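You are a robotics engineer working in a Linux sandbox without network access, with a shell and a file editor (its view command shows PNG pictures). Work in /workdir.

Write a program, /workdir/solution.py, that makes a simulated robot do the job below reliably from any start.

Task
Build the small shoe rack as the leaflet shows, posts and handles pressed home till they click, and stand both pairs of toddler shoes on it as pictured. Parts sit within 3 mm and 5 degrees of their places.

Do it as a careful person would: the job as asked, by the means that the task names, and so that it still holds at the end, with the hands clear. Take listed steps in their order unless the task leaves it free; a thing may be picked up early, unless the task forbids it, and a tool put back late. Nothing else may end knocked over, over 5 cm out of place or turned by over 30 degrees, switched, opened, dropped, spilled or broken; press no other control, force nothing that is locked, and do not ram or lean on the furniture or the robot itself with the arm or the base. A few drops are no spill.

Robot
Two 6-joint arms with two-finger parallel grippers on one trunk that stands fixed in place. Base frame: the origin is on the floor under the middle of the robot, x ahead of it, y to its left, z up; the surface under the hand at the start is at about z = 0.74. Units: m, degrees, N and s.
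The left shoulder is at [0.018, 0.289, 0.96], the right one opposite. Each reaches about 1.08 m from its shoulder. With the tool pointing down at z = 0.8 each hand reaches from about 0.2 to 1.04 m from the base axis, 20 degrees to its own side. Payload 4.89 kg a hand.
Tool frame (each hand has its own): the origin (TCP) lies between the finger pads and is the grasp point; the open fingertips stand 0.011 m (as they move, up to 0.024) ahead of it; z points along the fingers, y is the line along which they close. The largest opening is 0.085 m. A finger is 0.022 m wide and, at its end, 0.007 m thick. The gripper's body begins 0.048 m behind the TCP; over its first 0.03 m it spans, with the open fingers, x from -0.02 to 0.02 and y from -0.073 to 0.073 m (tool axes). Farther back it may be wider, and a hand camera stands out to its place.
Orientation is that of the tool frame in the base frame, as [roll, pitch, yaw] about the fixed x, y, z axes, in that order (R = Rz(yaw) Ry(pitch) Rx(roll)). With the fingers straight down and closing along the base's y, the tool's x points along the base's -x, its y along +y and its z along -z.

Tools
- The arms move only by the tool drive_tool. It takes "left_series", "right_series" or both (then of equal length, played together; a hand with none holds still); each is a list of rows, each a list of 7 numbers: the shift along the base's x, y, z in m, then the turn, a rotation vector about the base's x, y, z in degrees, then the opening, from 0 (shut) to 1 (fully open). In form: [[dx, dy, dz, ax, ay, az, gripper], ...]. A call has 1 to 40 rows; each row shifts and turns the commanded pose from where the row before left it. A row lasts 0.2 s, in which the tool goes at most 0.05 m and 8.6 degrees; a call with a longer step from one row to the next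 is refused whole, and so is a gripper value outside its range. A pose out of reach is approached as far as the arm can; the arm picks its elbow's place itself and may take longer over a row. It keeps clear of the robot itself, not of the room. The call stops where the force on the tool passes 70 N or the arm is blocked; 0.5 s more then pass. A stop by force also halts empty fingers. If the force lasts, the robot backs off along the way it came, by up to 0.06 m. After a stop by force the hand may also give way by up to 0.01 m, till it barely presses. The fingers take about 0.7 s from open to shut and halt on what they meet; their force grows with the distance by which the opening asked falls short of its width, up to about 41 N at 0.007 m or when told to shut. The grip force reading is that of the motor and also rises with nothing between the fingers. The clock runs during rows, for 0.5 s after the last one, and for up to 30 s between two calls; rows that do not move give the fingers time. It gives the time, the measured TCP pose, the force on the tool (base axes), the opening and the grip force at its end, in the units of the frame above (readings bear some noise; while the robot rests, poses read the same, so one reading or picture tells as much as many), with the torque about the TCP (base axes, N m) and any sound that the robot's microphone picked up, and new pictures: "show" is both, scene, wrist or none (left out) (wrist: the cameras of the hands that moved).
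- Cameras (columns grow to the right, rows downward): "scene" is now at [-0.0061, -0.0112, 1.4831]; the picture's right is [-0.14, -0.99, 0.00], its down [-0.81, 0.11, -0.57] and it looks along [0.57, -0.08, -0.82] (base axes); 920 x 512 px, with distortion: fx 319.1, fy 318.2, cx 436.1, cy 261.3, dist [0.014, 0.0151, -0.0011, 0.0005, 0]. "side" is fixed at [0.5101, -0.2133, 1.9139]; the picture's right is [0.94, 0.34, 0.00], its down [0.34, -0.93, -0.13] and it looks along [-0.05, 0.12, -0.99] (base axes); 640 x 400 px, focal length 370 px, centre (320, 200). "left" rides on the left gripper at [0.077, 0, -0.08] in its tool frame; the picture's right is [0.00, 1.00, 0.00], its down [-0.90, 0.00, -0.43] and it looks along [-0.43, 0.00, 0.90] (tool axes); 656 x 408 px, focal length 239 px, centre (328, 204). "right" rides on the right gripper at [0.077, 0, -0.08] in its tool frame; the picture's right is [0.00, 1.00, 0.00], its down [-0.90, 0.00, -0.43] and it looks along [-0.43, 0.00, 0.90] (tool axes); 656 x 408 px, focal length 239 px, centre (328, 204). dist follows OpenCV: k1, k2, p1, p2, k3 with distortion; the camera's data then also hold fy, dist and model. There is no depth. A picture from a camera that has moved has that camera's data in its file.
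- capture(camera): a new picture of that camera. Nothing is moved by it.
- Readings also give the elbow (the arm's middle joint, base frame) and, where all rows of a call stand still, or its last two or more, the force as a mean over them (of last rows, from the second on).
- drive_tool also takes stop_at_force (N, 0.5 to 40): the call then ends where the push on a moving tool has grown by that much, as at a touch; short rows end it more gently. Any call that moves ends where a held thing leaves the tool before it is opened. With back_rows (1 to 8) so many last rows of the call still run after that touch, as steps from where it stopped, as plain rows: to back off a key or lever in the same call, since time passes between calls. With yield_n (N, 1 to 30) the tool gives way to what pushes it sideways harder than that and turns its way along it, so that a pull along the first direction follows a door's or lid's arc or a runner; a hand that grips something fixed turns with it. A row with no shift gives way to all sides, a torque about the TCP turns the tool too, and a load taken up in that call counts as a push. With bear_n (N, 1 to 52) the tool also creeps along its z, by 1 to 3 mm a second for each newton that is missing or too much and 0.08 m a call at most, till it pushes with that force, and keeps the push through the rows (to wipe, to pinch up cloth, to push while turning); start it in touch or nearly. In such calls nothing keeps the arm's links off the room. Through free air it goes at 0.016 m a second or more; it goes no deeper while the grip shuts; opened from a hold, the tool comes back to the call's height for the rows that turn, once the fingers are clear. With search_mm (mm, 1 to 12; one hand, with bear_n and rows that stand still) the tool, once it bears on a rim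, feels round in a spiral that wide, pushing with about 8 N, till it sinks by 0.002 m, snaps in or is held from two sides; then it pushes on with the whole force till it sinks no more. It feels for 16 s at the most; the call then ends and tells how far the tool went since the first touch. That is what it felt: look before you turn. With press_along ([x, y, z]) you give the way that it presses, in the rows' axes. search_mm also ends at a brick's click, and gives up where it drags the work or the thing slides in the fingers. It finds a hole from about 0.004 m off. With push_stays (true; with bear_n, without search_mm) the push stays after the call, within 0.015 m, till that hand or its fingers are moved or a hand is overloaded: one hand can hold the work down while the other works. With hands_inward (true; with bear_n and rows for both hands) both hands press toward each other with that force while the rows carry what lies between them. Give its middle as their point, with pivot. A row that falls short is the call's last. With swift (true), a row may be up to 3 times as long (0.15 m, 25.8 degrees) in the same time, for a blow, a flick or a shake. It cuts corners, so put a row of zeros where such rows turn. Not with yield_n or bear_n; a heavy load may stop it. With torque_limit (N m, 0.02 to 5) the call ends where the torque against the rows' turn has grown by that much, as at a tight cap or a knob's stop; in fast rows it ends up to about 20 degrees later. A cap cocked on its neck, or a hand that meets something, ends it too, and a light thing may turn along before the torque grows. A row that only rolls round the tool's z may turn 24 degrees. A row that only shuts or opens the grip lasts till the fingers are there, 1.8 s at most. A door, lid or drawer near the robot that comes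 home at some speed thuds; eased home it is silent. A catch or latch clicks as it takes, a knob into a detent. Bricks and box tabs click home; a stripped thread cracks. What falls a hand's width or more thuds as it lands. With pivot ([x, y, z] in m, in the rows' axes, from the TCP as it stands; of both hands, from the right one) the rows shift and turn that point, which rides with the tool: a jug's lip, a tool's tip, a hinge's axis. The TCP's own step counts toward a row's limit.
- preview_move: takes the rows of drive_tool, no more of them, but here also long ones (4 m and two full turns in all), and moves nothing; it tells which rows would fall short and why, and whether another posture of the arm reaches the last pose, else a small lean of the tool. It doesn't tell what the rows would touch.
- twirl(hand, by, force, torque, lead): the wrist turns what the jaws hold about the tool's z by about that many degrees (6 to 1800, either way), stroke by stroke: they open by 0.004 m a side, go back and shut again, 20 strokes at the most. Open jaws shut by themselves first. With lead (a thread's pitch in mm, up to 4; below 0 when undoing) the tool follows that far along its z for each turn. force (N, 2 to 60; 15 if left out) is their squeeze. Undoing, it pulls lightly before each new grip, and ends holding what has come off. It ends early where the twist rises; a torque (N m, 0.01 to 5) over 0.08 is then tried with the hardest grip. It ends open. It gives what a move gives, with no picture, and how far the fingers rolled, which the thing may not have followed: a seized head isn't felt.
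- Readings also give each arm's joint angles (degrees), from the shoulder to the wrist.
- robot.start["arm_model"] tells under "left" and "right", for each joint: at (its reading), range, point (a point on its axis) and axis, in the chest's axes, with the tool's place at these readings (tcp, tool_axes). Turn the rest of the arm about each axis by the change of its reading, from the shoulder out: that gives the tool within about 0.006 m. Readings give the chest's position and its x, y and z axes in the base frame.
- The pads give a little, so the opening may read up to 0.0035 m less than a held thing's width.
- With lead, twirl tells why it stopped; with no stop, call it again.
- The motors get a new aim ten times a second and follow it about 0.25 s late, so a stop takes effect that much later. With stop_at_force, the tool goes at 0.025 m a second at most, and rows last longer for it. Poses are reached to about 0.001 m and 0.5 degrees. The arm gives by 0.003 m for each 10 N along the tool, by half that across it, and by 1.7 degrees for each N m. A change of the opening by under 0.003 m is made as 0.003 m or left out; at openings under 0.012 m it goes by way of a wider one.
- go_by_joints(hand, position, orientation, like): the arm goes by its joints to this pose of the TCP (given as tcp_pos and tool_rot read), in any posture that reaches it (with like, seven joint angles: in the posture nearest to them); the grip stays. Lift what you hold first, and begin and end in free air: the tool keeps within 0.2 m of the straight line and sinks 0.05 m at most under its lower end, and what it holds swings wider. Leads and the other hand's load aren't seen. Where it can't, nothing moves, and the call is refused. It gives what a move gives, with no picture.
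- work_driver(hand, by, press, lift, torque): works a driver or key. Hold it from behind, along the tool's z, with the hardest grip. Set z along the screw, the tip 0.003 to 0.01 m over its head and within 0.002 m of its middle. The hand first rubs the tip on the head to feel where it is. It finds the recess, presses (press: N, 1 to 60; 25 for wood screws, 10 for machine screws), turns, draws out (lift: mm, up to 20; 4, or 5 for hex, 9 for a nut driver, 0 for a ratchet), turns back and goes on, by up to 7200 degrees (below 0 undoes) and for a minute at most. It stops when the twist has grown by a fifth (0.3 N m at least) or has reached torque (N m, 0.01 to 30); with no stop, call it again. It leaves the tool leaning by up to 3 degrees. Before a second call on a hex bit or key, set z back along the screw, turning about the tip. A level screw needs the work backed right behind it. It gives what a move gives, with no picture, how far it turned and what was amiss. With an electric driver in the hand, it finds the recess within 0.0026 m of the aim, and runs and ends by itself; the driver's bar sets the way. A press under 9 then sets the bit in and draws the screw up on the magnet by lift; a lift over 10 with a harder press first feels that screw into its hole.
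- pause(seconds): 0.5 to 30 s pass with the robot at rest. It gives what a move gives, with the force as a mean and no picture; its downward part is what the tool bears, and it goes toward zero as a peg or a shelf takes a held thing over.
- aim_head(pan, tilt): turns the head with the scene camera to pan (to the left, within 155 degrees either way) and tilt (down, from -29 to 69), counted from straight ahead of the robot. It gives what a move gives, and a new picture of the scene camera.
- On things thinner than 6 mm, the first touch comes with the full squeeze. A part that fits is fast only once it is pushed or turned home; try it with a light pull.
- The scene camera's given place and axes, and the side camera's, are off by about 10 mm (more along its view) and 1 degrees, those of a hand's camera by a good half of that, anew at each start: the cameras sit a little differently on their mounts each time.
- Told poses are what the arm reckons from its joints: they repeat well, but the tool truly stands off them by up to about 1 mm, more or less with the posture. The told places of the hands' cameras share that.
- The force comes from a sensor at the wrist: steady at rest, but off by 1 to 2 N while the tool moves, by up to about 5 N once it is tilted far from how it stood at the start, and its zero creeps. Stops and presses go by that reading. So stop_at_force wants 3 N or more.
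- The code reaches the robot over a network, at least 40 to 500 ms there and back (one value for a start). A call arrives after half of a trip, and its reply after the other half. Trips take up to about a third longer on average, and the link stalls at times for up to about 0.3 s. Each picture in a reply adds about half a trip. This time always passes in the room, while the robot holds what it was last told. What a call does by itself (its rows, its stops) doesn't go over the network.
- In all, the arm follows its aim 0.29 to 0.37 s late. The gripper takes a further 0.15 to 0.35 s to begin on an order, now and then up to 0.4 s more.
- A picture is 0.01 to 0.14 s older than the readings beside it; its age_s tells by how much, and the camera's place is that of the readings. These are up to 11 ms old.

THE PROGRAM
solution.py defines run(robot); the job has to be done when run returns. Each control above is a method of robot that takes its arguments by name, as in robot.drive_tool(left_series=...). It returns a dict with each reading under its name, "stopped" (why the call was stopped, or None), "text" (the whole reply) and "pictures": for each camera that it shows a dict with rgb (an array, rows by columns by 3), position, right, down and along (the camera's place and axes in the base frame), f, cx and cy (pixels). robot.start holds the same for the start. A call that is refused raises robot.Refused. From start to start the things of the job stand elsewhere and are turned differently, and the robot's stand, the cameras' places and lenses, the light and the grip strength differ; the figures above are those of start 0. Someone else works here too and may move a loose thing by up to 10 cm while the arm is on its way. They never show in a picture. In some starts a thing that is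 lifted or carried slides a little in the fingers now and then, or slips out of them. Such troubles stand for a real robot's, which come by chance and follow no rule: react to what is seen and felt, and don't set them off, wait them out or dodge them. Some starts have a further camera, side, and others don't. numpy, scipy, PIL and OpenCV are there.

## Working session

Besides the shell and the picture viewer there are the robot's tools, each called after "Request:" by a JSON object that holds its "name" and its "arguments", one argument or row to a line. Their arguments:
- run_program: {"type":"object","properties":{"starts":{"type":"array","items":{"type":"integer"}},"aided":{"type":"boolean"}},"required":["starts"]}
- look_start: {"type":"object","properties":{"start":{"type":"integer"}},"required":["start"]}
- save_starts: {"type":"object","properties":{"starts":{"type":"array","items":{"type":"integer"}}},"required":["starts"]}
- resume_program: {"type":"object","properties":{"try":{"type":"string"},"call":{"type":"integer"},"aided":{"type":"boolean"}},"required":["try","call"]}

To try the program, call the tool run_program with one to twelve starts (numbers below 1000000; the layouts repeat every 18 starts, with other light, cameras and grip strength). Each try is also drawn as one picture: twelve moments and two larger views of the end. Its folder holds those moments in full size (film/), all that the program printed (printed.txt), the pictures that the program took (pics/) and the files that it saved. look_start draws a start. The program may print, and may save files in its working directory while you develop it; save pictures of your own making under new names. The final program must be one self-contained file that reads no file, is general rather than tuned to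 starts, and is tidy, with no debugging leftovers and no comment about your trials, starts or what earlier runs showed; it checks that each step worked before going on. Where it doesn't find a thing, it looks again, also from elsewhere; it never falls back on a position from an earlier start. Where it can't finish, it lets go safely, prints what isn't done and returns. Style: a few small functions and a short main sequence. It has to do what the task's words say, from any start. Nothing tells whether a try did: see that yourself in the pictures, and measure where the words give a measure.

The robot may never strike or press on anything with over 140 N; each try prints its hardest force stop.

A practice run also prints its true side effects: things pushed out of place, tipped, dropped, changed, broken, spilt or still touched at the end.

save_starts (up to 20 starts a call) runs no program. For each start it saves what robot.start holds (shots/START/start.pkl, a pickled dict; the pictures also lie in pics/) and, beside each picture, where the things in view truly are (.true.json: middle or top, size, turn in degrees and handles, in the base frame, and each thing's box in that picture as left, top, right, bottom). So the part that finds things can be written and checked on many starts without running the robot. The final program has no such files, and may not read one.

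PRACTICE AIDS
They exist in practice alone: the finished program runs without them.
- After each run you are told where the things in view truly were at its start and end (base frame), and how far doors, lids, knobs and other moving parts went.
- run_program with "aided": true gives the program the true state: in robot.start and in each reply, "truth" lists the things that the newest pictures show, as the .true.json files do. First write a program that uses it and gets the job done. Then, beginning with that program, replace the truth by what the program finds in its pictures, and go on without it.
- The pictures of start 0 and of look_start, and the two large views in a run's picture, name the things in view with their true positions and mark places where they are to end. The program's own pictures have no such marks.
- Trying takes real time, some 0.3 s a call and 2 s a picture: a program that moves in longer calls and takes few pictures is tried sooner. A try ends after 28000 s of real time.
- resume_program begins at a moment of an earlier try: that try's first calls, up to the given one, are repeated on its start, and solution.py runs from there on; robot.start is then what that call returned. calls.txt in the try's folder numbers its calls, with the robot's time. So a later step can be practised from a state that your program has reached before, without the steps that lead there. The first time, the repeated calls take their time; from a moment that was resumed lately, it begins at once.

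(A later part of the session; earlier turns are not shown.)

Request:
{"name": "run_program", "arguments": {
  "starts": [96,97,98,99,100,101,102,103,104,105,106,108]
}}

```text
start 96: the program ran to its end; ended at 718 s after 292 calls; force stops 0; side effects: none; picture: runs/028_start96/film.png
truly, at the start (base frame, m): bottom tier middle [0.738, -0.015, 0.767], turned -90.0 degrees; end rail middle [0.553, 0.1, 0.773], turned -90.0 degrees; end rail middle [0.553, 0.168, 0.773], turned -90.0 degrees; shelf rod middle [0.648, -0.266, 0.763], turned 0.0 degrees; shelf rod middle [0.648, -0.308, 0.763], turned 0.0 degrees; shelf rod middle [0.648, -0.35, 0.763], turned 0.0 degrees; shelf rod middle [0.648, -0.392, 0.763], turned 0.0 degrees; shelf rod middle [0.648, -0.434, 0.763], turned 0.0 degrees; left pink toddler shoe middle [0.782, 0.267, 0.783], turned 173.0 degrees; right pink toddler shoe middle [0.536, 0.447, 0.781], turned 79.0 degrees; left teal toddler shoe middle [0.744, 0.422, 0.783], turned 155.0 degrees; right teal toddler shoe middle [0.563, 0.26, 0.783], turned 7.0 degrees; rack post middle [0.512, 0.021, 0.812], turned -90.0 degrees; rack post middle [0.584, 0.021, 0.812], turned -90.0 degrees; rack post middle [0.512, -0.051, 0.812], turned -90.0 degrees; rack post middle [0.584, -0.051, 0.812], turned -90.0 degrees
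truly, at the end (base frame, m): bottom tier middle [0.738, -0.015, 0.767], turned -90.0 degrees; end rail middle [0.739, -0.18, 0.89], turned -90.0 degrees; end rail middle [0.737, 0.15, 0.89], turned 90.0 degrees; shelf rod middle [0.799, -0.015, 0.898], turned -90.0 degrees; shelf rod middle [0.769, -0.016, 0.898], turned -90.0 degrees; shelf rod middle [0.739, -0.014, 0.898], turned -90.0 degrees; shelf rod middle [0.708, -0.016, 0.898], turned -90.0 degrees; shelf rod middle [0.679, -0.016, 0.899], turned -90.0 degrees; left pink toddler shoe middle [0.74, 0.092, 0.937], turned 0.0 degrees; right pink toddler shoe middle [0.741, 0.026, 0.937], turned 1.0 degrees; left teal toddler shoe middle [0.741, -0.056, 0.937], turned 0.0 degrees; right teal toddler shoe middle [0.741, -0.122, 0.937], turned 2.0 degrees; rack post middle [0.677, 0.15, 0.824], turned -85.0 degrees; rack post middle [0.797, 0.151, 0.824], turned -86.0 degrees; rack post middle [0.679, -0.18, 0.824], turned -97.0 degrees; rack post middle [0.799, -0.179, 0.824], turned -78.0 degrees
handle: the handle has moved; looking again

start 97: the program ran to its end; ended at 794 s after 285 calls; force stops 0; side effects: none; picture: runs/028_start97/film.png
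truly, at the start (base frame, m): bottom tier middle [0.543, -0.052, 0.767], turned -89.0 degrees; end rail middle [0.357, 0.06, 0.773], turned -89.0 degrees; end rail middle [0.356, 0.128, 0.773], turned -89.0 degrees; shelf rod middle [0.456, -0.305, 0.763], turned 1.0 degrees; shelf rod middle [0.457, -0.347, 0.763], turned 1.0 degrees; shelf rod middle [0.458, -0.389, 0.763], turned 1.0 degrees; shelf rod middle [0.458, -0.431, 0.763], turned 1.0 degrees; shelf rod middle [0.459, -0.473, 0.763], turned 1.0 degrees; left pink toddler shoe middle [0.539, 0.222, 0.783], turned 5.0 degrees; right pink toddler shoe middle [0.358, 0.356, 0.783], turned -134.0 degrees; left teal toddler shoe middle [0.589, 0.363, 0.783], turned 7.0 degrees; right teal toddler shoe middle [0.364, 0.221, 0.783], turned 8.0 degrees; rack post middle [0.317, -0.019, 0.812], turned -89.0 degrees; rack post middle [0.389, -0.018, 0.812], turned -89.0 degrees; rack post middle [0.318, -0.091, 0.812], turned -89.0 degrees; rack post middle [0.39, -0.09, 0.812], turned -89.0 degrees
truly, at the end (base frame, m): bottom tier middle [0.543, -0.052, 0.767], turned -89.0 degrees; end rail middle [0.546, -0.217, 0.89], turned -89.0 degrees; end rail middle [0.542, 0.113, 0.89], turned 91.0 degrees; shelf rod middle [0.604, -0.051, 0.898], turned -89.0 degrees; shelf rod middle [0.574, -0.051, 0.898], turned -89.0 degrees; shelf rod middle [0.544, -0.052, 0.898], turned -89.0 degrees; shelf rod middle [0.514, -0.053, 0.898], turned -89.0 degrees; shelf rod middle [0.484, -0.052, 0.899], turned -89.0 degrees; left pink toddler shoe middle [0.545, 0.056, 0.937], turned 0.0 degrees; right pink toddler shoe middle [0.546, -0.011, 0.937], turned 1.0 degrees; left teal toddler shoe middle [0.547, -0.094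, 0.937], turned -1.0 degrees; right teal toddler shoe middle [0.548, -0.159, 0.937], turned 1.0 degrees; rack post middle [0.481, 0.112, 0.824], turned -88.0 degrees; rack post middle [0.601, 0.113, 0.824], turned -87.0 degrees; rack post middle [0.486, -0.218, 0.824], turned -91.0 degrees; rack post middle [0.606, -0.217, 0.824], turned -91.0 degrees

start 98: the program ran to its end; ended at 874 s after 324 calls; force stops 0; side effects: none; picture: runs/028_start98/film.png
truly, at the start (base frame, m): bottom tier middle [0.688, 0.035, 0.767], turned -90.0 degrees; end rail middle [0.503, 0.15, 0.773], turned -90.0 degrees; end rail middle [0.472, 0.209, 0.773], turned 107.0 degrees; shelf rod middle [0.598, -0.216, 0.763], turned 0.0 degrees; shelf rod middle [0.598, -0.258, 0.763], turned 0.0 degrees; shelf rod middle [0.598, -0.3, 0.763], turned 0.0 degrees; shelf rod middle [0.598, -0.342, 0.763], turned 0.0 degrees; shelf rod middle [0.598, -0.384, 0.763], turned 0.0 degrees; left pink toddler shoe middle [0.688, 0.31, 0.783], turned 4.0 degrees; right pink toddler shoe middle [0.473, 0.445, 0.783], turned 114.0 degrees; left teal toddler shoe middle [0.693, 0.447, 0.783], turned 179.0 degrees; right teal toddler shoe middle [0.513, 0.31, 0.783], turned 7.0 degrees; rack post middle [0.462, 0.071, 0.812], turned -90.0 degrees; rack post middle [0.534, 0.071, 0.812], turned -90.0 degrees; rack post middle [0.462, -0.001, 0.812], turned -90.0 degrees; rack post middle [0.534, -0.001, 0.812], turned -90.0 degrees
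truly, at the end (base frame, m): bottom tier middle [0.689, 0.035, 0.767], turned -90.0 degrees; end rail middle [0.689, 0.2, 0.89], turned 90.0 degrees; end rail middle [0.69, -0.13, 0.89], turned -90.0 degrees; shelf rod middle [0.749, 0.036, 0.898], turned -90.0 degrees; shelf rod middle [0.72, 0.035, 0.898], turned -90.0 degrees; shelf rod middle [0.69, 0.036, 0.898], turned -90.0 degrees; shelf rod middle [0.66, 0.036, 0.898], turned -90.0 degrees; shelf rod middle [0.63, 0.035, 0.899], turned -90.0 degrees; left pink toddler shoe middle [0.691, 0.142, 0.937], turned 0.0 degrees; right pink toddler shoe middle [0.692, 0.076, 0.937], turned 0.0 degrees; left teal toddler shoe middle [0.692, -0.007, 0.937], turned -1.0 degrees; right teal toddler shoe middle [0.693, -0.073, 0.937], turned 1.0 degrees; rack post middle [0.628, 0.199, 0.824], turned -90.0 degrees; rack post middle [0.748, 0.2, 0.824], turned -88.0 degrees; rack post middle [0.63, -0.131, 0.824], turned -89.0 degrees; rack post middle [0.75, -0.13, 0.824], turned -91.0 degrees
end rail: it slipped out; looking again
rod: it slipped out; looking again

start 99: the program ran to its end; ended at 756 s after 305 calls; force stops 0; side effects: none; picture: runs/028_start99/film.png
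truly, at the start (base frame, m): bottom tier middle [0.693, -0.026, 0.767], turned -90.0 degrees; end rail middle [0.508, 0.09, 0.773], turned -90.0 degrees; end rail middle [0.509, 0.158, 0.773], turned -90.0 degrees; shelf rod middle [0.601, -0.277, 0.763], turned 0.0 degrees; shelf rod middle [0.601, -0.319, 0.763], turned 0.0 degrees; shelf rod middle [0.601, -0.361, 0.763], turned 0.0 degrees; shelf rod middle [0.6, -0.403, 0.763], turned 0.0 degrees; shelf rod middle [0.6, -0.445, 0.763], turned 0.0 degrees; left pink toddler shoe middle [0.689, 0.452, 0.778], turned -22.0 degrees; right pink toddler shoe middle [0.496, 0.379, 0.783], turned 149.0 degrees; left teal toddler shoe middle [0.68, 0.31, 0.783], turned -179.0 degrees; right teal toddler shoe middle [0.523, 0.233, 0.783], turned -12.0 degrees; rack post middle [0.467, 0.011, 0.812], turned -90.0 degrees; rack post middle [0.539, 0.011, 0.812], turned -90.0 degrees; rack post middle [0.466, -0.061, 0.812], turned -90.0 degrees; rack post middle [0.538, -0.061, 0.812], turned -90.0 degrees
truly, at the end (base frame, m): bottom tier middle [0.693, -0.026, 0.767], turned -90.0 degrees; end rail middle [0.692, -0.191, 0.89], turned -90.0 degrees; end rail middle [0.693, 0.139, 0.89], turned 90.0 degrees; shelf rod middle [0.753, -0.026, 0.899], turned 90.0 degrees; shelf rod middle [0.723, -0.026, 0.898], turned 90.0 degrees; shelf rod middle [0.693, -0.025, 0.898], turned 90.0 degrees; shelf rod middle [0.662, -0.025, 0.898], turned 90.0 degrees; shelf rod middle [0.633, -0.026, 0.898], turned 90.0 degrees; left pink toddler shoe middle [0.695, 0.082, 0.937], turned -2.0 degrees; right pink toddler shoe middle [0.696, 0.015, 0.937], turned -1.0 degrees; left teal toddler shoe middle [0.693, -0.068, 0.937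], turned -1.0 degrees; right teal toddler shoe middle [0.693, -0.133, 0.937], turned 1.0 degrees; rack post middle [0.634, 0.139, 0.824], turned -91.0 degrees; rack post middle [0.754, 0.138, 0.824], turned -91.0 degrees; rack post middle [0.632, -0.191, 0.824], turned -91.0 degrees; rack post middle [0.752, -0.191, 0.824], turned -92.0 degrees
rod: it slipped out; looking again

start 100: the program ran to its end; ended at 849 s after 302 calls; force stops 0; side effects: none; picture: runs/028_start100/film.png
truly, at the start (base frame, m): bottom tier middle [0.638, -0.015, 0.767], turned -90.0 degrees; end rail middle [0.453, 0.1, 0.773], turned -90.0 degrees; end rail middle [0.472, 0.17, 0.773], turned -98.0 degrees; shelf rod middle [0.548, -0.266, 0.763], turned 0.0 degrees; shelf rod middle [0.548, -0.308, 0.763], turned 0.0 degrees; shelf rod middle [0.548, -0.35, 0.763], turned 0.0 degrees; shelf rod middle [0.548, -0.392, 0.763], turned 0.0 degrees; shelf rod middle [0.548, -0.434, 0.763], turned 0.0 degrees; left pink toddler shoe middle [0.638, 0.26, 0.783], turned 4.0 degrees; right pink toddler shoe middle [0.413, 0.421, 0.783], turned -37.0 degrees; left teal toddler shoe middle [0.641, 0.393, 0.783], turned -5.0 degrees; right teal toddler shoe middle [0.463, 0.261, 0.783], turned 7.0 degrees; rack post middle [0.412, 0.021, 0.812], turned -90.0 degrees; rack post middle [0.484, 0.021, 0.812], turned -90.0 degrees; rack post middle [0.412, -0.051, 0.812], turned -90.0 degrees; rack post middle [0.484, -0.051, 0.812], turned -90.0 degrees
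truly, at the end (base frame, m): bottom tier middle [0.639, -0.015, 0.767], turned -90.0 degrees; end rail middle [0.64, -0.18, 0.89], turned -90.0 degrees; end rail middle [0.639, 0.15, 0.89], turned 90.0 degrees; shelf rod middle [0.7, -0.016, 0.899], turned -90.0 degrees; shelf rod middle [0.67, -0.015, 0.898], turned -90.0 degrees; shelf rod middle [0.64, -0.015, 0.898], turned -90.0 degrees; shelf rod middle [0.61, -0.016, 0.898], turned -90.0 degrees; shelf rod middle [0.58, -0.016, 0.898], turned -90.0 degrees; left pink toddler shoe middle [0.642, 0.093, 0.937], turned -1.0 degrees; right pink toddler shoe middle [0.643, 0.025, 0.937], turned 0.0 degrees; left teal toddler shoe middle [0.643, -0.057, 0.937], turned 0.0 degrees; right teal toddler shoe middle [0.643, -0.122, 0.937], turned 2.0 degrees; rack post middle [0.579, 0.15, 0.824], turned -90.0 degrees; rack post middle [0.699, 0.15, 0.824], turned -91.0 degrees; rack post middle [0.579, -0.18, 0.824], turned -83.0 degrees; rack post middle [0.699, -0.18, 0.824], turned -88.0 degrees
right pink shoe: it slipped out; looking again

start 101: the program ran to its end; ended at 643 s after 268 calls; force stops 0; side effects: none; picture: runs/028_start101/film.png
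truly, at the start (base frame, m): bottom tier middle [0.688, -0.015, 0.767], turned -90.0 degrees; end rail middle [0.503, 0.1, 0.773], turned -90.0 degrees; end rail middle [0.503, 0.168, 0.773], turned -90.0 degrees; shelf rod middle [0.598, -0.266, 0.763], turned 0.0 degrees; shelf rod middle [0.598, -0.308, 0.763], turned 0.0 degrees; shelf rod middle [0.598, -0.35, 0.763], turned 0.0 degrees; shelf rod middle [0.598, -0.392, 0.763], turned 0.0 degrees; shelf rod middle [0.598, -0.434, 0.763], turned 0.0 degrees; left pink toddler shoe middle [0.688, 0.26, 0.783], turned 4.0 degrees; right pink toddler shoe middle [0.488, 0.407, 0.783], turned 160.0 degrees; left teal toddler shoe middle [0.741, 0.35, 0.783], turned -7.0 degrees; right teal toddler shoe middle [0.513, 0.261, 0.783], turned 7.0 degrees; rack post middle [0.462, 0.021, 0.812], turned -90.0 degrees; rack post middle [0.534, 0.021, 0.812], turned -90.0 degrees; rack post middle [0.462, -0.051, 0.812], turned -90.0 degrees; rack post middle [0.534, -0.051, 0.812], turned -90.0 degrees
truly, at the end (base frame, m): bottom tier middle [0.689, -0.015, 0.767], turned -90.0 degrees; end rail middle [0.689, -0.18, 0.89], turned -90.0 degrees; end rail middle [0.689, 0.15, 0.89], turned 90.0 degrees; shelf rod middle [0.749, -0.014, 0.898], turned -90.0 degrees; shelf rod middle [0.719, -0.014, 0.898], turned -90.0 degrees; shelf rod middle [0.689, -0.015, 0.898], turned -90.0 degrees; shelf rod middle [0.659, -0.015, 0.898], turned -90.0 degrees; shelf rod middle [0.629, -0.015, 0.899], turned -90.0 degrees; left pink toddler shoe middle [0.691, 0.093, 0.937], turned -1.0 degrees; right pink toddler shoe middle [0.692, 0.027, 0.937], turned 1.0 degrees; left teal toddler shoe middle [0.692, -0.057, 0.937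], turned 0.0 degrees; right teal toddler shoe middle [0.692, -0.122, 0.937], turned 1.0 degrees; rack post middle [0.628, 0.15, 0.824], turned -87.0 degrees; rack post middle [0.748, 0.15, 0.824], turned -87.0 degrees; rack post middle [0.629, -0.18, 0.824], turned -89.0 degrees; rack post middle [0.749, -0.18, 0.824], turned -89.0 degrees

start 102: the program ran to its end; ended at 762 s after 314 calls; force stops 0; side effects: none; picture: runs/028_start102/film.png
truly, at the start (base frame, m): bottom tier middle [0.641, 0.041, 0.767], turned -90.0 degrees; end rail middle [0.441, 0.132, 0.773], turned -72.0 degrees; end rail middle [0.456, 0.223, 0.773], turned -90.0 degrees; shelf rod middle [0.552, -0.211, 0.763], turned 0.0 degrees; shelf rod middle [0.552, -0.253, 0.763], turned 0.0 degrees; shelf rod middle [0.552, -0.295, 0.763], turned 0.0 degrees; shelf rod middle [0.552, -0.337, 0.763], turned 0.0 degrees; shelf rod middle [0.552, -0.379, 0.763], turned 0.0 degrees; left pink toddler shoe middle [0.641, 0.315, 0.783], turned 4.0 degrees; right pink toddler shoe middle [0.438, 0.496, 0.783], turned 68.0 degrees; left teal toddler shoe middle [0.634, 0.517, 0.779], turned 99.0 degrees; right teal toddler shoe middle [0.416, 0.33, 0.783], turned 179.0 degrees; rack post middle [0.415, 0.076, 0.812], turned -90.0 degrees; rack post middle [0.487, 0.076, 0.812], turned -90.0 degrees; rack post middle [0.415, 0.004, 0.812], turned -90.0 degrees; rack post middle [0.487, 0.004, 0.812], turned -90.0 degrees
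truly, at the end (base frame, m): bottom tier middle [0.642, 0.041, 0.767], turned -90.0 degrees; end rail middle [0.642, -0.125, 0.89], turned -90.0 degrees; end rail middle [0.643, 0.205, 0.89], turned 90.0 degrees; shelf rod middle [0.702, 0.039, 0.898], turned 90.0 degrees; shelf rod middle [0.673, 0.039, 0.898], turned 90.0 degrees; shelf rod middle [0.642, 0.039, 0.898], turned 90.0 degrees; shelf rod middle [0.612, 0.04, 0.898], turned 90.0 degrees; shelf rod middle [0.582, 0.039, 0.898], turned 90.0 degrees; left pink toddler shoe middle [0.645, 0.148, 0.937], turned -1.0 degrees; right pink toddler shoe middle [0.645, 0.081, 0.937], turned 1.0 degrees; left teal toddler shoe middle [0.645, 0.0, 0.937], turned 0.0 degrees; right teal toddler shoe middle [0.644, -0.067, 0.937], turned 1.0 degrees; rack post middle [0.582, 0.206, 0.824], turned -87.0 degrees; rack post middle [0.702, 0.206, 0.824], turned -89.0 degrees; rack post middle [0.582, -0.124, 0.824], turned -93.0 degrees; rack post middle [0.702, -0.124, 0.824], turned -94.0 degrees
right pink shoe: the right pink shoe is no longer where it was; looking again
right teal shoe: the right teal shoe has moved; looking again

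start 103: the program ran to its end; ended at 725 s after 279 calls; force stops 0; side effects: none; picture: runs/028_start103/film.png
truly, at the start (base frame, m): bottom tier middle [0.544, -0.087, 0.767], turned -89.0 degrees; end rail middle [0.366, -0.005, 0.773], turned 94.0 degrees; end rail middle [0.357, 0.094, 0.773], turned -89.0 degrees; shelf rod middle [0.456, -0.339, 0.763], turned 1.0 degrees; shelf rod middle [0.457, -0.381, 0.763], turned 1.0 degrees; shelf rod middle [0.457, -0.422, 0.763], turned 1.0 degrees; shelf rod middle [0.458, -0.464, 0.763], turned 1.0 degrees; shelf rod middle [0.458, -0.506, 0.763], turned 1.0 degrees; left pink toddler shoe middle [0.424, 0.389, 0.778], turned -180.0 degrees; right pink toddler shoe middle [0.365, 0.287, 0.783], turned -5.0 degrees; left teal toddler shoe middle [0.515, 0.237, 0.783], turned 117.0 degrees; right teal toddler shoe middle [0.348, 0.18, 0.783], turned 161.0 degrees; rack post middle [0.317, -0.053, 0.812], turned -89.0 degrees; rack post middle [0.389, -0.052, 0.812], turned -89.0 degrees; rack post middle [0.318, -0.125, 0.812], turned -89.0 degrees; rack post middle [0.39, -0.124, 0.812], turned -89.0 degrees
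truly, at the end (base frame, m): bottom tier middle [0.544, -0.087, 0.767], turned -89.0 degrees; end rail middle [0.546, -0.252, 0.89], turned -89.0 degrees; end rail middle [0.543, 0.079, 0.89], turned 91.0 degrees; shelf rod middle [0.604, -0.086, 0.899], turned -89.0 degrees; shelf rod middle [0.574, -0.087, 0.898], turned -90.0 degrees; shelf rod middle [0.545, -0.087, 0.898], turned -89.0 degrees; shelf rod middle [0.514, -0.088, 0.898], turned -89.0 degrees; shelf rod middle [0.485, -0.088, 0.899], turned -89.0 degrees; left pink toddler shoe middle [0.546, 0.02, 0.937], turned 1.0 degrees; right pink toddler shoe middle [0.547, -0.045, 0.937], turned 2.0 degrees; left teal toddler shoe middle [0.548, -0.128, 0.937], turned 0.0 degrees; right teal toddler shoe middle [0.549, -0.194, 0.937], turned 2.0 degrees; rack post middle [0.482, 0.078, 0.824], turned -86.0 degrees; rack post middle [0.602, 0.079, 0.824], turned -88.0 degrees; rack post middle [0.486, -0.252, 0.824], turned -88.0 degrees; rack post middle [0.606, -0.251, 0.824], turned -87.0 degrees

start 104: the program ran to its end; ended at 772 s after 286 calls; force stops 0; side effects: none; picture: runs/028_start104/film.png
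truly, at the start (base frame, m): bottom tier middle [0.635, 0.003, 0.767], turned -90.0 degrees; end rail middle [0.449, 0.117, 0.773], turned -90.0 degrees; end rail middle [0.448, 0.185, 0.773], turned -90.0 degrees; shelf rod middle [0.546, -0.249, 0.763], turned 0.0 degrees; shelf rod middle [0.547, -0.291, 0.763], turned 0.0 degrees; shelf rod middle [0.547, -0.333, 0.763], turned 0.0 degrees; shelf rod middle [0.547, -0.375, 0.763], turned 0.0 degrees; shelf rod middle [0.548, -0.417, 0.763], turned 0.0 degrees; left pink toddler shoe middle [0.633, 0.278, 0.783], turned 4.0 degrees; right pink toddler shoe middle [0.464, 0.462, 0.782], turned 74.0 degrees; left teal toddler shoe middle [0.6, 0.412, 0.783], turned 86.0 degrees; right teal toddler shoe middle [0.424, 0.294, 0.783], turned 134.0 degrees; rack post middle [0.408, 0.037, 0.812], turned -90.0 degrees; rack post middle [0.48, 0.038, 0.812], turned -90.0 degrees; rack post middle [0.409, -0.035, 0.812], turned -90.0 degrees; rack post middle [0.481, -0.034, 0.812], turned -90.0 degrees
truly, at the end (base frame, m): bottom tier middle [0.635, 0.003, 0.767], turned -90.0 degrees; end rail middle [0.637, -0.162, 0.89], turned -90.0 degrees; end rail middle [0.634, 0.168, 0.89], turned 90.0 degrees; shelf rod middle [0.696, 0.005, 0.898], turned -90.0 degrees; shelf rod middle [0.665, 0.005, 0.898], turned -89.0 degrees; shelf rod middle [0.635, 0.004, 0.898], turned -90.0 degrees; shelf rod middle [0.606, 0.004, 0.898], turned -90.0 degrees; shelf rod middle [0.576, 0.004, 0.898], turned -90.0 degrees; left pink toddler shoe middle [0.636, 0.11, 0.937], turned -1.0 degrees; right pink toddler shoe middle [0.637, 0.045, 0.937], turned 2.0 degrees; left teal toddler shoe middle [0.638, -0.038, 0.937],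 turned -1.0 degrees; right teal toddler shoe middle [0.638, -0.105, 0.937], turned 1.0 degrees; rack post middle [0.574, 0.167, 0.824], turned -88.0 degrees; rack post middle [0.694, 0.168, 0.824], turned -87.0 degrees; rack post middle [0.576, -0.163, 0.824], turned -92.0 degrees; rack post middle [0.696, -0.162, 0.824], turned -87.0 degrees
right pink shoe: the right pink shoe is no longer where it was; looking again

start 105: the program ran to its end; ended at 767 s after 300 calls; force stops 0; side effects: none; picture: runs/028_start105/film.png
truly, at the start (base frame, m): bottom tier middle [0.739, 0.05, 0.767], turned -89.0 degrees; end rail middle [0.553, 0.163, 0.773], turned -89.0 degrees; end rail middle [0.552, 0.231, 0.773], turned -89.0 degrees; shelf rod middle [0.652, -0.202, 0.763], turned 1.0 degrees; shelf rod middle [0.653, -0.244, 0.763], turned 1.0 degrees; shelf rod middle [0.653, -0.286, 0.763], turned 1.0 degrees; shelf rod middle [0.654, -0.328, 0.763], turned 1.0 degrees; shelf rod middle [0.654, -0.37, 0.763], turned 1.0 degrees; left pink toddler shoe middle [0.736, 0.325, 0.783], turned 5.0 degrees; right pink toddler shoe middle [0.493, 0.48, 0.783], turned 35.0 degrees; left teal toddler shoe middle [0.771, 0.516, 0.78], turned 88.0 degrees; right teal toddler shoe middle [0.56, 0.324, 0.783], turned 8.0 degrees; rack post middle [0.513, 0.084, 0.812], turned -89.0 degrees; rack post middle [0.585, 0.085, 0.812], turned -89.0 degrees; rack post middle [0.513, 0.012, 0.812], turned -89.0 degrees; rack post middle [0.585, 0.013, 0.812], turned -89.0 degrees
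truly, at the end (base frame, m): bottom tier middle [0.739, 0.05, 0.767], turned -89.0 degrees; end rail middle [0.742, -0.114, 0.89], turned -89.0 degrees; end rail middle [0.738, 0.216, 0.89], turned 91.0 degrees; shelf rod middle [0.8, 0.051, 0.898], turned -89.0 degrees; shelf rod middle [0.77, 0.051, 0.898], turned -89.0 degrees; shelf rod middle [0.74, 0.05, 0.898], turned -89.0 degrees; shelf rod middle [0.71, 0.05, 0.898], turned -89.0 degrees; shelf rod middle [0.68, 0.049, 0.899], turned -89.0 degrees; left pink toddler shoe middle [0.741, 0.158, 0.937], turned -1.0 degrees; right pink toddler shoe middle [0.743, 0.092, 0.937], turned 1.0 degrees; left teal toddler shoe middle [0.743, 0.01, 0.937], turned 2.0 degrees; right teal toddler shoe middle [0.743, -0.057, 0.937], turned 1.0 degrees; rack post middle [0.677, 0.215, 0.824], turned -86.0 degrees; rack post middle [0.797, 0.216, 0.824], turned -86.0 degrees; rack post middle [0.681, -0.115, 0.824], turned -90.0 degrees; rack post middle [0.801, -0.114, 0.824], turned -91.0 degrees

start 106: the program ran to its end; ended at 705 s after 264 calls; force stops 0; side effects: none; picture: runs/028_start106/film.png
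truly, at the start (base frame, m): bottom tier middle [0.685, 0.037, 0.767], turned -89.0 degrees; end rail middle [0.484, 0.162, 0.773], turned 90.0 degrees; end rail middle [0.498, 0.217, 0.773], turned -89.0 degrees; shelf rod middle [0.599, -0.216, 0.763], turned 1.0 degrees; shelf rod middle [0.599, -0.258, 0.763], turned 1.0 degrees; shelf rod middle [0.6, -0.3, 0.763], turned 1.0 degrees; shelf rod middle [0.6, -0.342, 0.763], turned 1.0 degrees; shelf rod middle [0.601, -0.384, 0.763], turned 1.0 degrees; left pink toddler shoe middle [0.682, 0.311, 0.783], turned 5.0 degrees; right pink toddler shoe middle [0.479, 0.461, 0.783], turned -110.0 degrees; left teal toddler shoe middle [0.665, 0.461, 0.783], turned -24.0 degrees; right teal toddler shoe middle [0.507, 0.31, 0.783], turned 8.0 degrees; rack post middle [0.459, 0.07, 0.812], turned -89.0 degrees; rack post middle [0.531, 0.071, 0.812], turned -89.0 degrees; rack post middle [0.46, -0.002, 0.812], turned -89.0 degrees; rack post middle [0.532, -0.001, 0.812], turned -89.0 degrees
truly, at the end (base frame, m): bottom tier middle [0.685, 0.037, 0.767], turned -89.0 degrees; end rail middle [0.688, -0.128, 0.89], turned -89.0 degrees; end rail middle [0.683, 0.202, 0.89], turned 91.0 degrees; shelf rod middle [0.745, 0.039, 0.898], turned -89.0 degrees; shelf rod middle [0.716, 0.038, 0.898], turned -89.0 degrees; shelf rod middle [0.686, 0.038, 0.898], turned -89.0 degrees; shelf rod middle [0.656, 0.037, 0.898], turned -89.0 degrees; shelf rod middle [0.626, 0.037, 0.898], turned -89.0 degrees; left pink toddler shoe middle [0.686, 0.145, 0.937], turned 0.0 degrees; right pink toddler shoe middle [0.688, 0.078, 0.937], turned 1.0 degrees; left teal toddler shoe middle [0.689, -0.004, 0.937], turned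 0.0 degrees; right teal toddler shoe middle [0.689, -0.071, 0.937], turned 1.0 degrees; rack post middle [0.623, 0.201, 0.824], turned -86.0 degrees; rack post middle [0.743, 0.202, 0.824], turned -91.0 degrees; rack post middle [0.628, -0.129, 0.824], turned -90.0 degrees; rack post middle [0.748, -0.128, 0.824], turned -91.0 degrees

start 108: the program ran to its end; ended at 869 s after 314 calls; force stops 0; side effects: none; picture: runs/028_start108/film.png
truly, at the start (base frame, m): bottom tier middle [0.638, -0.065, 0.767], turned -90.0 degrees; end rail middle [0.46, 0.021, 0.773], turned 100.0 degrees; end rail middle [0.453, 0.118, 0.773], turned -90.0 degrees; shelf rod middle [0.548, -0.316, 0.763], turned 0.0 degrees; shelf rod middle [0.548, -0.358, 0.763], turned 0.0 degrees; shelf rod middle [0.548, -0.4, 0.763], turned 0.0 degrees; shelf rod middle [0.548, -0.442, 0.763], turned 0.0 degrees; shelf rod middle [0.548, -0.484, 0.763], turned 0.0 degrees; left pink toddler shoe middle [0.638, 0.21, 0.783], turned 4.0 degrees; right pink toddler shoe middle [0.434, 0.355, 0.783], turned 170.0 degrees; left teal toddler shoe middle [0.657, 0.396, 0.781], turned 30.0 degrees; right teal toddler shoe middle [0.404, 0.201, 0.783], turned 21.0 degrees; rack post middle [0.412, -0.029, 0.812], turned -90.0 degrees; rack post middle [0.484, -0.029, 0.812], turned -90.0 degrees; rack post middle [0.412, -0.101, 0.812], turned -90.0 degrees; rack post middle [0.484, -0.101, 0.812], turned -90.0 degrees
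truly, at the end (base frame, m): bottom tier middle [0.639, -0.065, 0.767], turned -90.0 degrees; end rail middle [0.64, -0.23, 0.89], turned -90.0 degrees; end rail middle [0.639, 0.1, 0.89], turned 90.0 degrees; shelf rod middle [0.7, -0.064, 0.898], turned -90.0 degrees; shelf rod middle [0.67, -0.064, 0.898], turned -90.0 degrees; shelf rod middle [0.64, -0.064, 0.898], turned -90.0 degrees; shelf rod middle [0.61, -0.064, 0.898], turned -90.0 degrees; shelf rod middle [0.58, -0.065, 0.898], turned -90.0 degrees; left pink toddler shoe middle [0.642, 0.042, 0.937], turned -1.0 degrees; right pink toddler shoe middle [0.642, -0.024, 0.937], turned 0.0 degrees; left teal toddler shoe middle [0.642, -0.106, 0.937], turned 1.0 degrees; right teal toddler shoe middle [0.643, -0.173, 0.937], turned 0.0 degrees; rack post middle [0.579, 0.1, 0.824], turned -89.0 degrees; rack post middle [0.699, 0.1, 0.824], turned -87.0 degrees; rack post middle [0.58, -0.23, 0.824], turned -88.0 degrees; rack post middle [0.7, -0.23, 0.824], turned -80.0 degrees
end rail: the end rail has moved; looking again
```

```bash
cd /workdir; cat dev/ends.py | head -30; for s in 96 97 98 99 100 101 102 103 104 105 106 108; do echo "== $s snaps $(grep -c "! .*snap" runs/028_start$s/log.txt) $(grep -E -c 'would meet|out of reach|limit at|blocked|leant' runs/028_start$s/log.txt) thud $(grep -c -i thud runs/028_start$s/log.txt)"; done; cat /tmp/rp2 | grep -c .; grep -E "FAIL|brush|push" /tmp/rp2 | cut -c1-200
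```

```text
"""python3 dev/ends.py < text with one line a start: N | tier x y | rail- x y | rail+ x y | 4 shoes x y yaw"""
import sys,numpy as np
T=np.array([(2.5,108),(2.5,41),(2.5,-41),(2.5,-108)]); A=[]
for l in sys.stdin:
    v=list(map(float,l.replace('|',' ').split()))
    if not v: continue
    n,c,p,s=int(v[0]),np.array(v[1:3]),np.reshape(v[3:11],(4,2)),np.reshape(v[11:],(4,3))
    c=(c+p.mean(0)*2)/3; q=p-c; ref=np.sign(q)*(60,165); a=np.arctan2((ref[:,0]*q[:,1]-ref[:,1]*q[:,0]).sum(),(ref*q).sum())
    R=np.array([[np.cos(a),np.sin(a)],[-np.sin(a),np.cos(a)]]); e=(s[:,:2]-c)@R.T-T; A.append(np.c_[e,s[:,2]-np.degrees(a)])
    print(n,'err mm',np.linalg.norm(e,axis=1).round(1),'deg',A[-1][:,2].round(1))
A=np.array(A); print('mean',A.mean(0).round(2).tolist(),'\nsd',A.std(0).round(2).tolist())
== 96 snaps 6 0 thud 0
== 97 snaps 6 0 thud 0
== 98 snaps 6 0 thud 0
== 99 snaps 6 0 thud 1
== 100 snaps 6 0 thud 0
== 101 snaps 6 0 thud 0
== 102 snaps 6 0 thud 0
== 103 snaps 6 0 thud 0
== 104 snaps 6 0 thud 0
== 105 snaps 6 0 thud 0
== 106 snaps 6 0 thud 0
== 108 snaps 6 0 thud 0
50
```

```bash
cd /workdir; python dev/ends.py <<'E'
96 | 738 -15 | 677 150 797 151 679 -180 799 -179 | 740 92 0 741 26 1 741 -56 0 741 -122 2
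97 | 543 -52 | 481 112 601 113 486 -218 606 -217 | 545 56 0 546 -11 1 547 -94 -1 548 -159 1
98 | 689 35 | 628 199 748 200 630 -131 750 -130 | 691 142 0 692 76 0 692 -7 -1 693 -73 1
99 | 693 -26 | 634 139 754 138 632 -191 752 -191 | 695 82 -2 696 15 -1 693 -68 -1 693 -133 1
100 | 639 -15 | 579 150 699 150 579 -180 699 -180 | 642 93 -1 643 25 0 643 -57 0 643 -122 2
101 | 689 -15 | 628 150 748 150 629 -180 749 -180 | 691 93 -1 692 27 1 692 -57 0 692 -122 1
102 | 642 41 | 582 206 702 206 582 -124 702 -124 | 645 148 -1 645 81 1 645 0 0 644 -67 1
103 | 544 -87 | 482 78 602 79 486 -252 606 -251 | 546 20 1 547 -45 2 548 -128 0 549 -194 2
104 | 635 3 | 574 167 694 168 576 -163 696 -162 | 636 110 -1 637 45 2 638 -38 -1 638 -105 1
105 | 739 50 | 677 215 797 216 681 -115 801 -114 | 741 158 -1 743 92 1 743 10 2 743 -57 1
106 | 685 37 | 623 201 743 202 628 -129 748 -128 | 686 145 0 688 78 1 689 -4 0 689 -71 1
108 | 639 -65 | 579 100 699 100 580 -230 700 -230 | 642 42 -1 642 -24 0 642 -106 1 643 -173 0
E
grep -n -B6 -A14 -E "MISHAP|thud" runs/028_start99/log.txt | cut -c1-190 | head -50; tail -32 runs/028_start99/log.txt | cut -c1-170
```

```text
96 err mm [1.4 0.8 0.4 0.7] deg [-0.4  0.6 -0.4  1.6]
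97 err mm [0.8 0.8 0.9 1.4] deg [-0.8  0.2 -1.8  0.2]
98 err mm [0.7 0.8 0.7 0.9] deg [-0.4 -0.4 -1.4  0.6]
99 err mm [1.1 0.3 2.4 2.2] deg [-1.7 -0.7 -0.7  1.3]
100 err mm [0.5 1.8 1.8 1.8] deg [-1.  0.  0.  2.]
101 err mm [0.1 1.4 1.2 1.1] deg [-1.2  0.8 -0.2  0.8]
102 err mm [1.1 1.1 0.5 0.5] deg [-1.  1.  0.  1.]
103 err mm [1.6 1.2 1.1 1.4] deg [ 0.3  1.3 -0.7  1.3]
104 err mm [1.1 1.3 0.4 0.4] deg [-1.4  1.6 -1.4  0.6]
105 err mm [0.8 2.1 1.2 0.7] deg [-1.7  0.3  1.3  0.3]
106 err mm [0.4 0.8 0.6 0.5] deg [-0.8  0.2 -0.8  0.2]
108 err mm [1.1 0.3 0.1 0.9] deg [-1.2 -0.2  0.8 -0.2]
mean [[0.16, -0.47, -0.92], [0.77, 0.19, 0.41], [0.37, -0.31, -0.42], [0.23, 0.6, 0.83]] 
sd [[0.59, 0.6, 0.55], [0.55, 0.68, 0.66], [0.88, 0.53, 0.87], [0.88, 0.42, 0.63]]
92-[109 t262] DONE end rail
93-[109 t262] MOVE rod right 0.8 [ -91.4 -250.3   12.9] l0y-0 l0y90 
94-[112 t278]   confirm rod [36] True 0.95 
95-[114 t280]   confirm rod [37] True 0.97 
96-[114 t280]   confirm rod [36, 37] True 0.98 
97-[117 t286]   picked w10.9 [ 0.6 -0.3  2. ]
98:[118 t289]    ! ['heard: thud', 'stopped in row 9 (right hand): the held thing left the tool; ']
99:[118 t289] MISHAP it slipped out
100-[133 t312]   search rod 1 [('rod', array([ -72. , -214.8,   11.9]), 12, 2, '')]
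101-[133 t312]   survey 43 lost []
102-[133 t312] MOVE rod right 1.9 [ -72.  -214.8   11.9] l9y12 l0y90 
103-[136 t340]   confirm rod [44] True 0.95 
104-[138 t343]   confirm rod [45] True 0.97 
105-[138 t343]   confirm rod [44, 45] True 0.98 
106-[140 t348]   picked w10.9 [-0.   0.5  0. ]
107-[142 t353]   inhand 46 [ 0.  -0.7 -0.5] [ 0.   0.2 -0. ] 0.96 
108-[142 t353]   confirm rack [46] True 0.94 
109-[143 t356]   lower 4 gap 0.5 [0.5, 0.4, 2.4]
110-[143 t356]   seat True  [0.5, 0.4, 2.4]
111-[147 t363]   confirm rack [47] True 0.99 
112-[147 t363]   confirm rod [47] True 0.95 
113-[147 t363]   in_place True [ 1.4 -0.3  0.1] [-0.  0. -0.]
[276 t685]   lower 4 gap -1.3 [-0.5, -0.7, -1.4]
[276 t685]   seat True  [-0.5, -0.7, -1.4]
[280 t695]   confirm rack [84] True 0.96 
[280 t695]   confirm left teal shoe [84] True 0.75 
[280 t695]   in_place True [-1.  -1.6 -0. ] [-0.  -0.  -1.1]
[280 t695] DONE left teal shoe
[280 t695] MOVE right teal shoe right 2.0 [-169.8  262.3   37.2] l3y-14 l0y-0 
[283 t706]   confirm right teal shoe [85] True 0.84 
[285 t709]   confirm right teal shoe [86] True 0.89 
[285 t709]   confirm right teal shoe [85, 86] True 0.85 
[287 t716]   picked w38.4 [ 0.5 -0.2  2.3]
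[289 t721]   inhand 87 [ 0.5  0.8 -0.3] [ 0.3 -1.2 -3.1] 0.81 
[289 t721]   confirm rack [87] True 0.95 
[290 t725]   lower 4 gap 2.4 [0.6, 0.9, 0.5]
[290 t725]   seat True  [0.6, 0.9, 0.5]
[294 t730]   confirm rack [88] True 0.96 
[294 t730]   confirm right teal shoe [88] True 0.78 
[294 t730]   in_place True [-1.4  1.2 -0. ] [ 0.  -0.   1.5]
[294 t730] DONE right teal shoe
[297 t738]   confirm rack [89] True 0.94 
[297 t738]   confirm left pink shoe [89] True 0.78 
[297 t738]   in_place True [-0.5  0.2 -0. ] [-0.  -0.  -1.1]
[299 t741]   confirm rack [90] True 0.96 
[299 t741]   confirm right pink shoe [90] True 0.73 
[299 t741]   in_place True [ 0.7 -0.1  0. ] [ 0.  -0.  -0.1]
[302 t749]   confirm rack [91] True 0.95 
[302 t749]   confirm left teal shoe [91] True 0.78 
[302 t749]   in_place True [-1. -1.  0.] [-0.  -0.  -1.5]
[304 t751]   confirm rack [92] True 0.96 
[304 t751]   confirm right teal shoe [92] True 0.76 
[304 t751]   in_place True [-1.5  1.1  0. ] [-0.  -0.   1.7]
[305 t756] END cpu 232
```

```bash
cd /workdir; for d in runs/0{15,19,25,28}_start*; do grep -H -B3 -A3 "left the tool" $d/log.txt | grep -E "picked|left the tool|search|inhand" | sed 's/runs.//; s/.log.txt//; s/array//; s/stopped in//; s/the held thing//' | cut -c1-150; done
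```

```text
015_start32-[284 t666]   picked w37.5 [-0.  -0.   0.4]
015_start32:[285 t668]    ! [' row 5 (left hand):  left the tool; the commanded pose is now the measured one']
015_start32:[285 t668] MISHAP  row 5 (left hand):  left the tool; the commanded pose is now the measured one
015_start32-[300 t695]   search right teal shoe 1 [('right teal shoe', ([-178. ,  258. ,   33.7]), 128, 2, '')]
015_start39-[157 t367]   picked w10.8 [ 0.1 -0.5  0.7]
015_start39:[158 t369]    ! [' row 5 (right hand):  left the tool; the commanded pose is now the measured one']
015_start39:[158 t369] MISHAP  row 5 (right hand):  left the tool; the commanded pose is now the measured one
015_start39-[173 t392]   search rod 1 [('rod', ([ -88.9, -251.2,   12.9]), -1, 0, '')]
015_start41-[171 t436]   picked w10.8 [0.9 0.2 0.4]
015_start41:[172 t438]    ! [' row 4 (right hand):  left the tool; the commanded pose is now the measured one']
015_start41:[172 t438] MISHAP  row 4 (right hand):  left the tool; the commanded pose is now the measured one
015_start41-[187 t461]   search rod 1 [('rod', ([ -98.9, -376.6,   12.9]), -2, 0, '')]
015_start42-[125 t367]   picked w15.9 [-0.  -1.  -0.1]
015_start42:[126 t368]    ! [' row 5 (right hand):  left the tool; the commanded pose is now the measured one']
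015_start42:[126 t368] MISHAP  row 5 (right hand):  left the tool; the commanded pose is now the measured one
015_start42-[141 t392]   search post 1 [('post', ([-226.3,  -38.1,   62.5]), 142, 90, '')]
015_start42-[364 t934]   picked w37.7 [ 0.1 -0.1  0.4]
015_start42:[365 t936]    ! [' row 5 (left hand):  left the tool; the commanded pose is now the measured one']
015_start42:[365 t936] MISHAP  row 5 (left hand):  left the tool; the commanded pose is now the measured one
015_start42-[380 t964]   search left pink shoe 1 [('left pink shoe', ([ 43.6, 284.9,  32.4]), 172, 1, '')]
019_start47-[149 t359]   picked w10.8 [ 0.2 -1.1  0.7]
019_start47:[150 t360]    ! ['heard: thud', ' row 5 (right hand):  left the tool; the commanded pose is now the measured one']
019_start47:[150 t360] MISHAP  row 5 (right hand):  left the tool; the commanded pose is now the measured one
019_start47-[165 t385]   search rod 1 [('rod', ([ -92.9, -336.4,   12.9]), 180, 0, '')]
019_start47-[241 t559]   picked w37.2 [ 0.4  0.8 -0.1]
019_start47:[242 t561]    ! [' row 5 (left hand):  left the tool; the commanded pose is now the measured one']
019_start47:[242 t561] MISHAP  row 5 (left hand):  left the tool; the commanded pose is now the measured one
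019_start47-[257 t584]   search left pink shoe 1 [('left pink shoe', ([-12.8, 269.6,  32.7]), -2, 0, '')]
019_start49-[229 t536]   picked w40.7 [0.2 0.8 0.3]
019_start49:[230 t538]    ! [' row 5 (left hand):  left the tool; the commanded pose is now the measured one']
019_start49:[230 t538] MISHAP  row 5 (left hand):  left the tool; the commanded pose is now the measured one
019_start49-[245 t562]   search right pink shoe 1 []
019_start49-[245 t562]   search right pink shoe 5 [('right pink shoe', ([-202.6,  383.7,   32.2]), -11, 4, '')]
019_start49-[252 t607]   picked w37.5 [ 0.2 -0.2 -0.2]
019_start49:[253 t609]    ! [' row 5 (left hand):  left the tool; the commanded pose is now the measured one']
019_start49:[253 t609] MISHAP  row 5 (left hand):  left the tool; the commanded pose is now the measured one
019_start49-[268 t631]   search right pink shoe 1 [('right pink shoe', ([-211.6,  383.4,   33.5]), -8, 1, '')]
019_start52-[51 t137]   picked w16.0 [ 0.3 -0.1  0.4]
019_start52:[52 t139]    ! [' row 7 (left hand):  left the tool; the commanded pose is now the measured one']
019_start52:[52 t139] MISHAP  row 7 (left hand):  left the tool; the commanded pose is now the measured one
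019_start52-[67 t161]   search post 1 []
019_start52-[67 t161]   search post 5 [('post', ([-173.9,   85.5,   29. ]), -96, 20, '')]
019_start52-[180 t465]   picked w10.8 [-0.  -0.4  0.8]
019_start52:[181 t466]    ! [' row 5 (right hand):  left the tool; the commanded pose is now the measured one']
019_start52:[181 t466] MISHAP  row 5 (right hand):  left the tool; the commanded pose is now the measured one
019_start52-[196 t488]   search rod 1 [('rod', ([ -87.2, -252.8,   12.9]), -179, 0, '')]
019_start61-[167 t402]   picked w10.8 [0.2 0.1 0.4]
019_start61:[168 t404]    ! [' row 5 (right hand):  left the tool; the commanded pose is now the measured one']
019_start61:[168 t404] MISHAP  row 5 (right hand):  left the tool; the commanded pose is now the measured one
019_start61-[183 t427]   search rod 1 [('rod', ([ -84.6, -378.6,   12.9]), -179, 0, '')]
028_start100-[234 t674]   picked w37.2 [0.8 0.5 0.5]
028_start100:[235 t677]    ! [' row 4 (left hand):  left the tool; ']
028_start98-[89 t240]   picked w26.0 [0.4 0.1 2.3]
028_start98:[90 t242]    ! [' row 5 (right hand):  left the tool; ']
028_start98-[105 t268]   search end rail 1 []
028_start98-[105 t268]   search end rail 5 [('end rail', ([-183.9,   90.1,   13.1]), 179, 90, '')]
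028_start98-[204 t579]   picked w10.8 [ 0.6 -0.3  0.5]
028_start98:[205 t581]    ! [' row 5 (right hand):  left the tool; ']
028_start98-[220 t606]   search rod 1 [('rod', ([ -88.2, -419.5,   12.9]), -180, 0, '')]
028_start99-[117 t286]   picked w10.9 [ 0.6 -0.3  2. ]
028_start99:[118 t289]    ! ['heard: thud', ' row 9 (right hand):  left the tool; ']
028_start99-[133 t312]   search rod 1 [('rod', ([ -72. , -214.8,   11.9]), 12, 2, '')]
```

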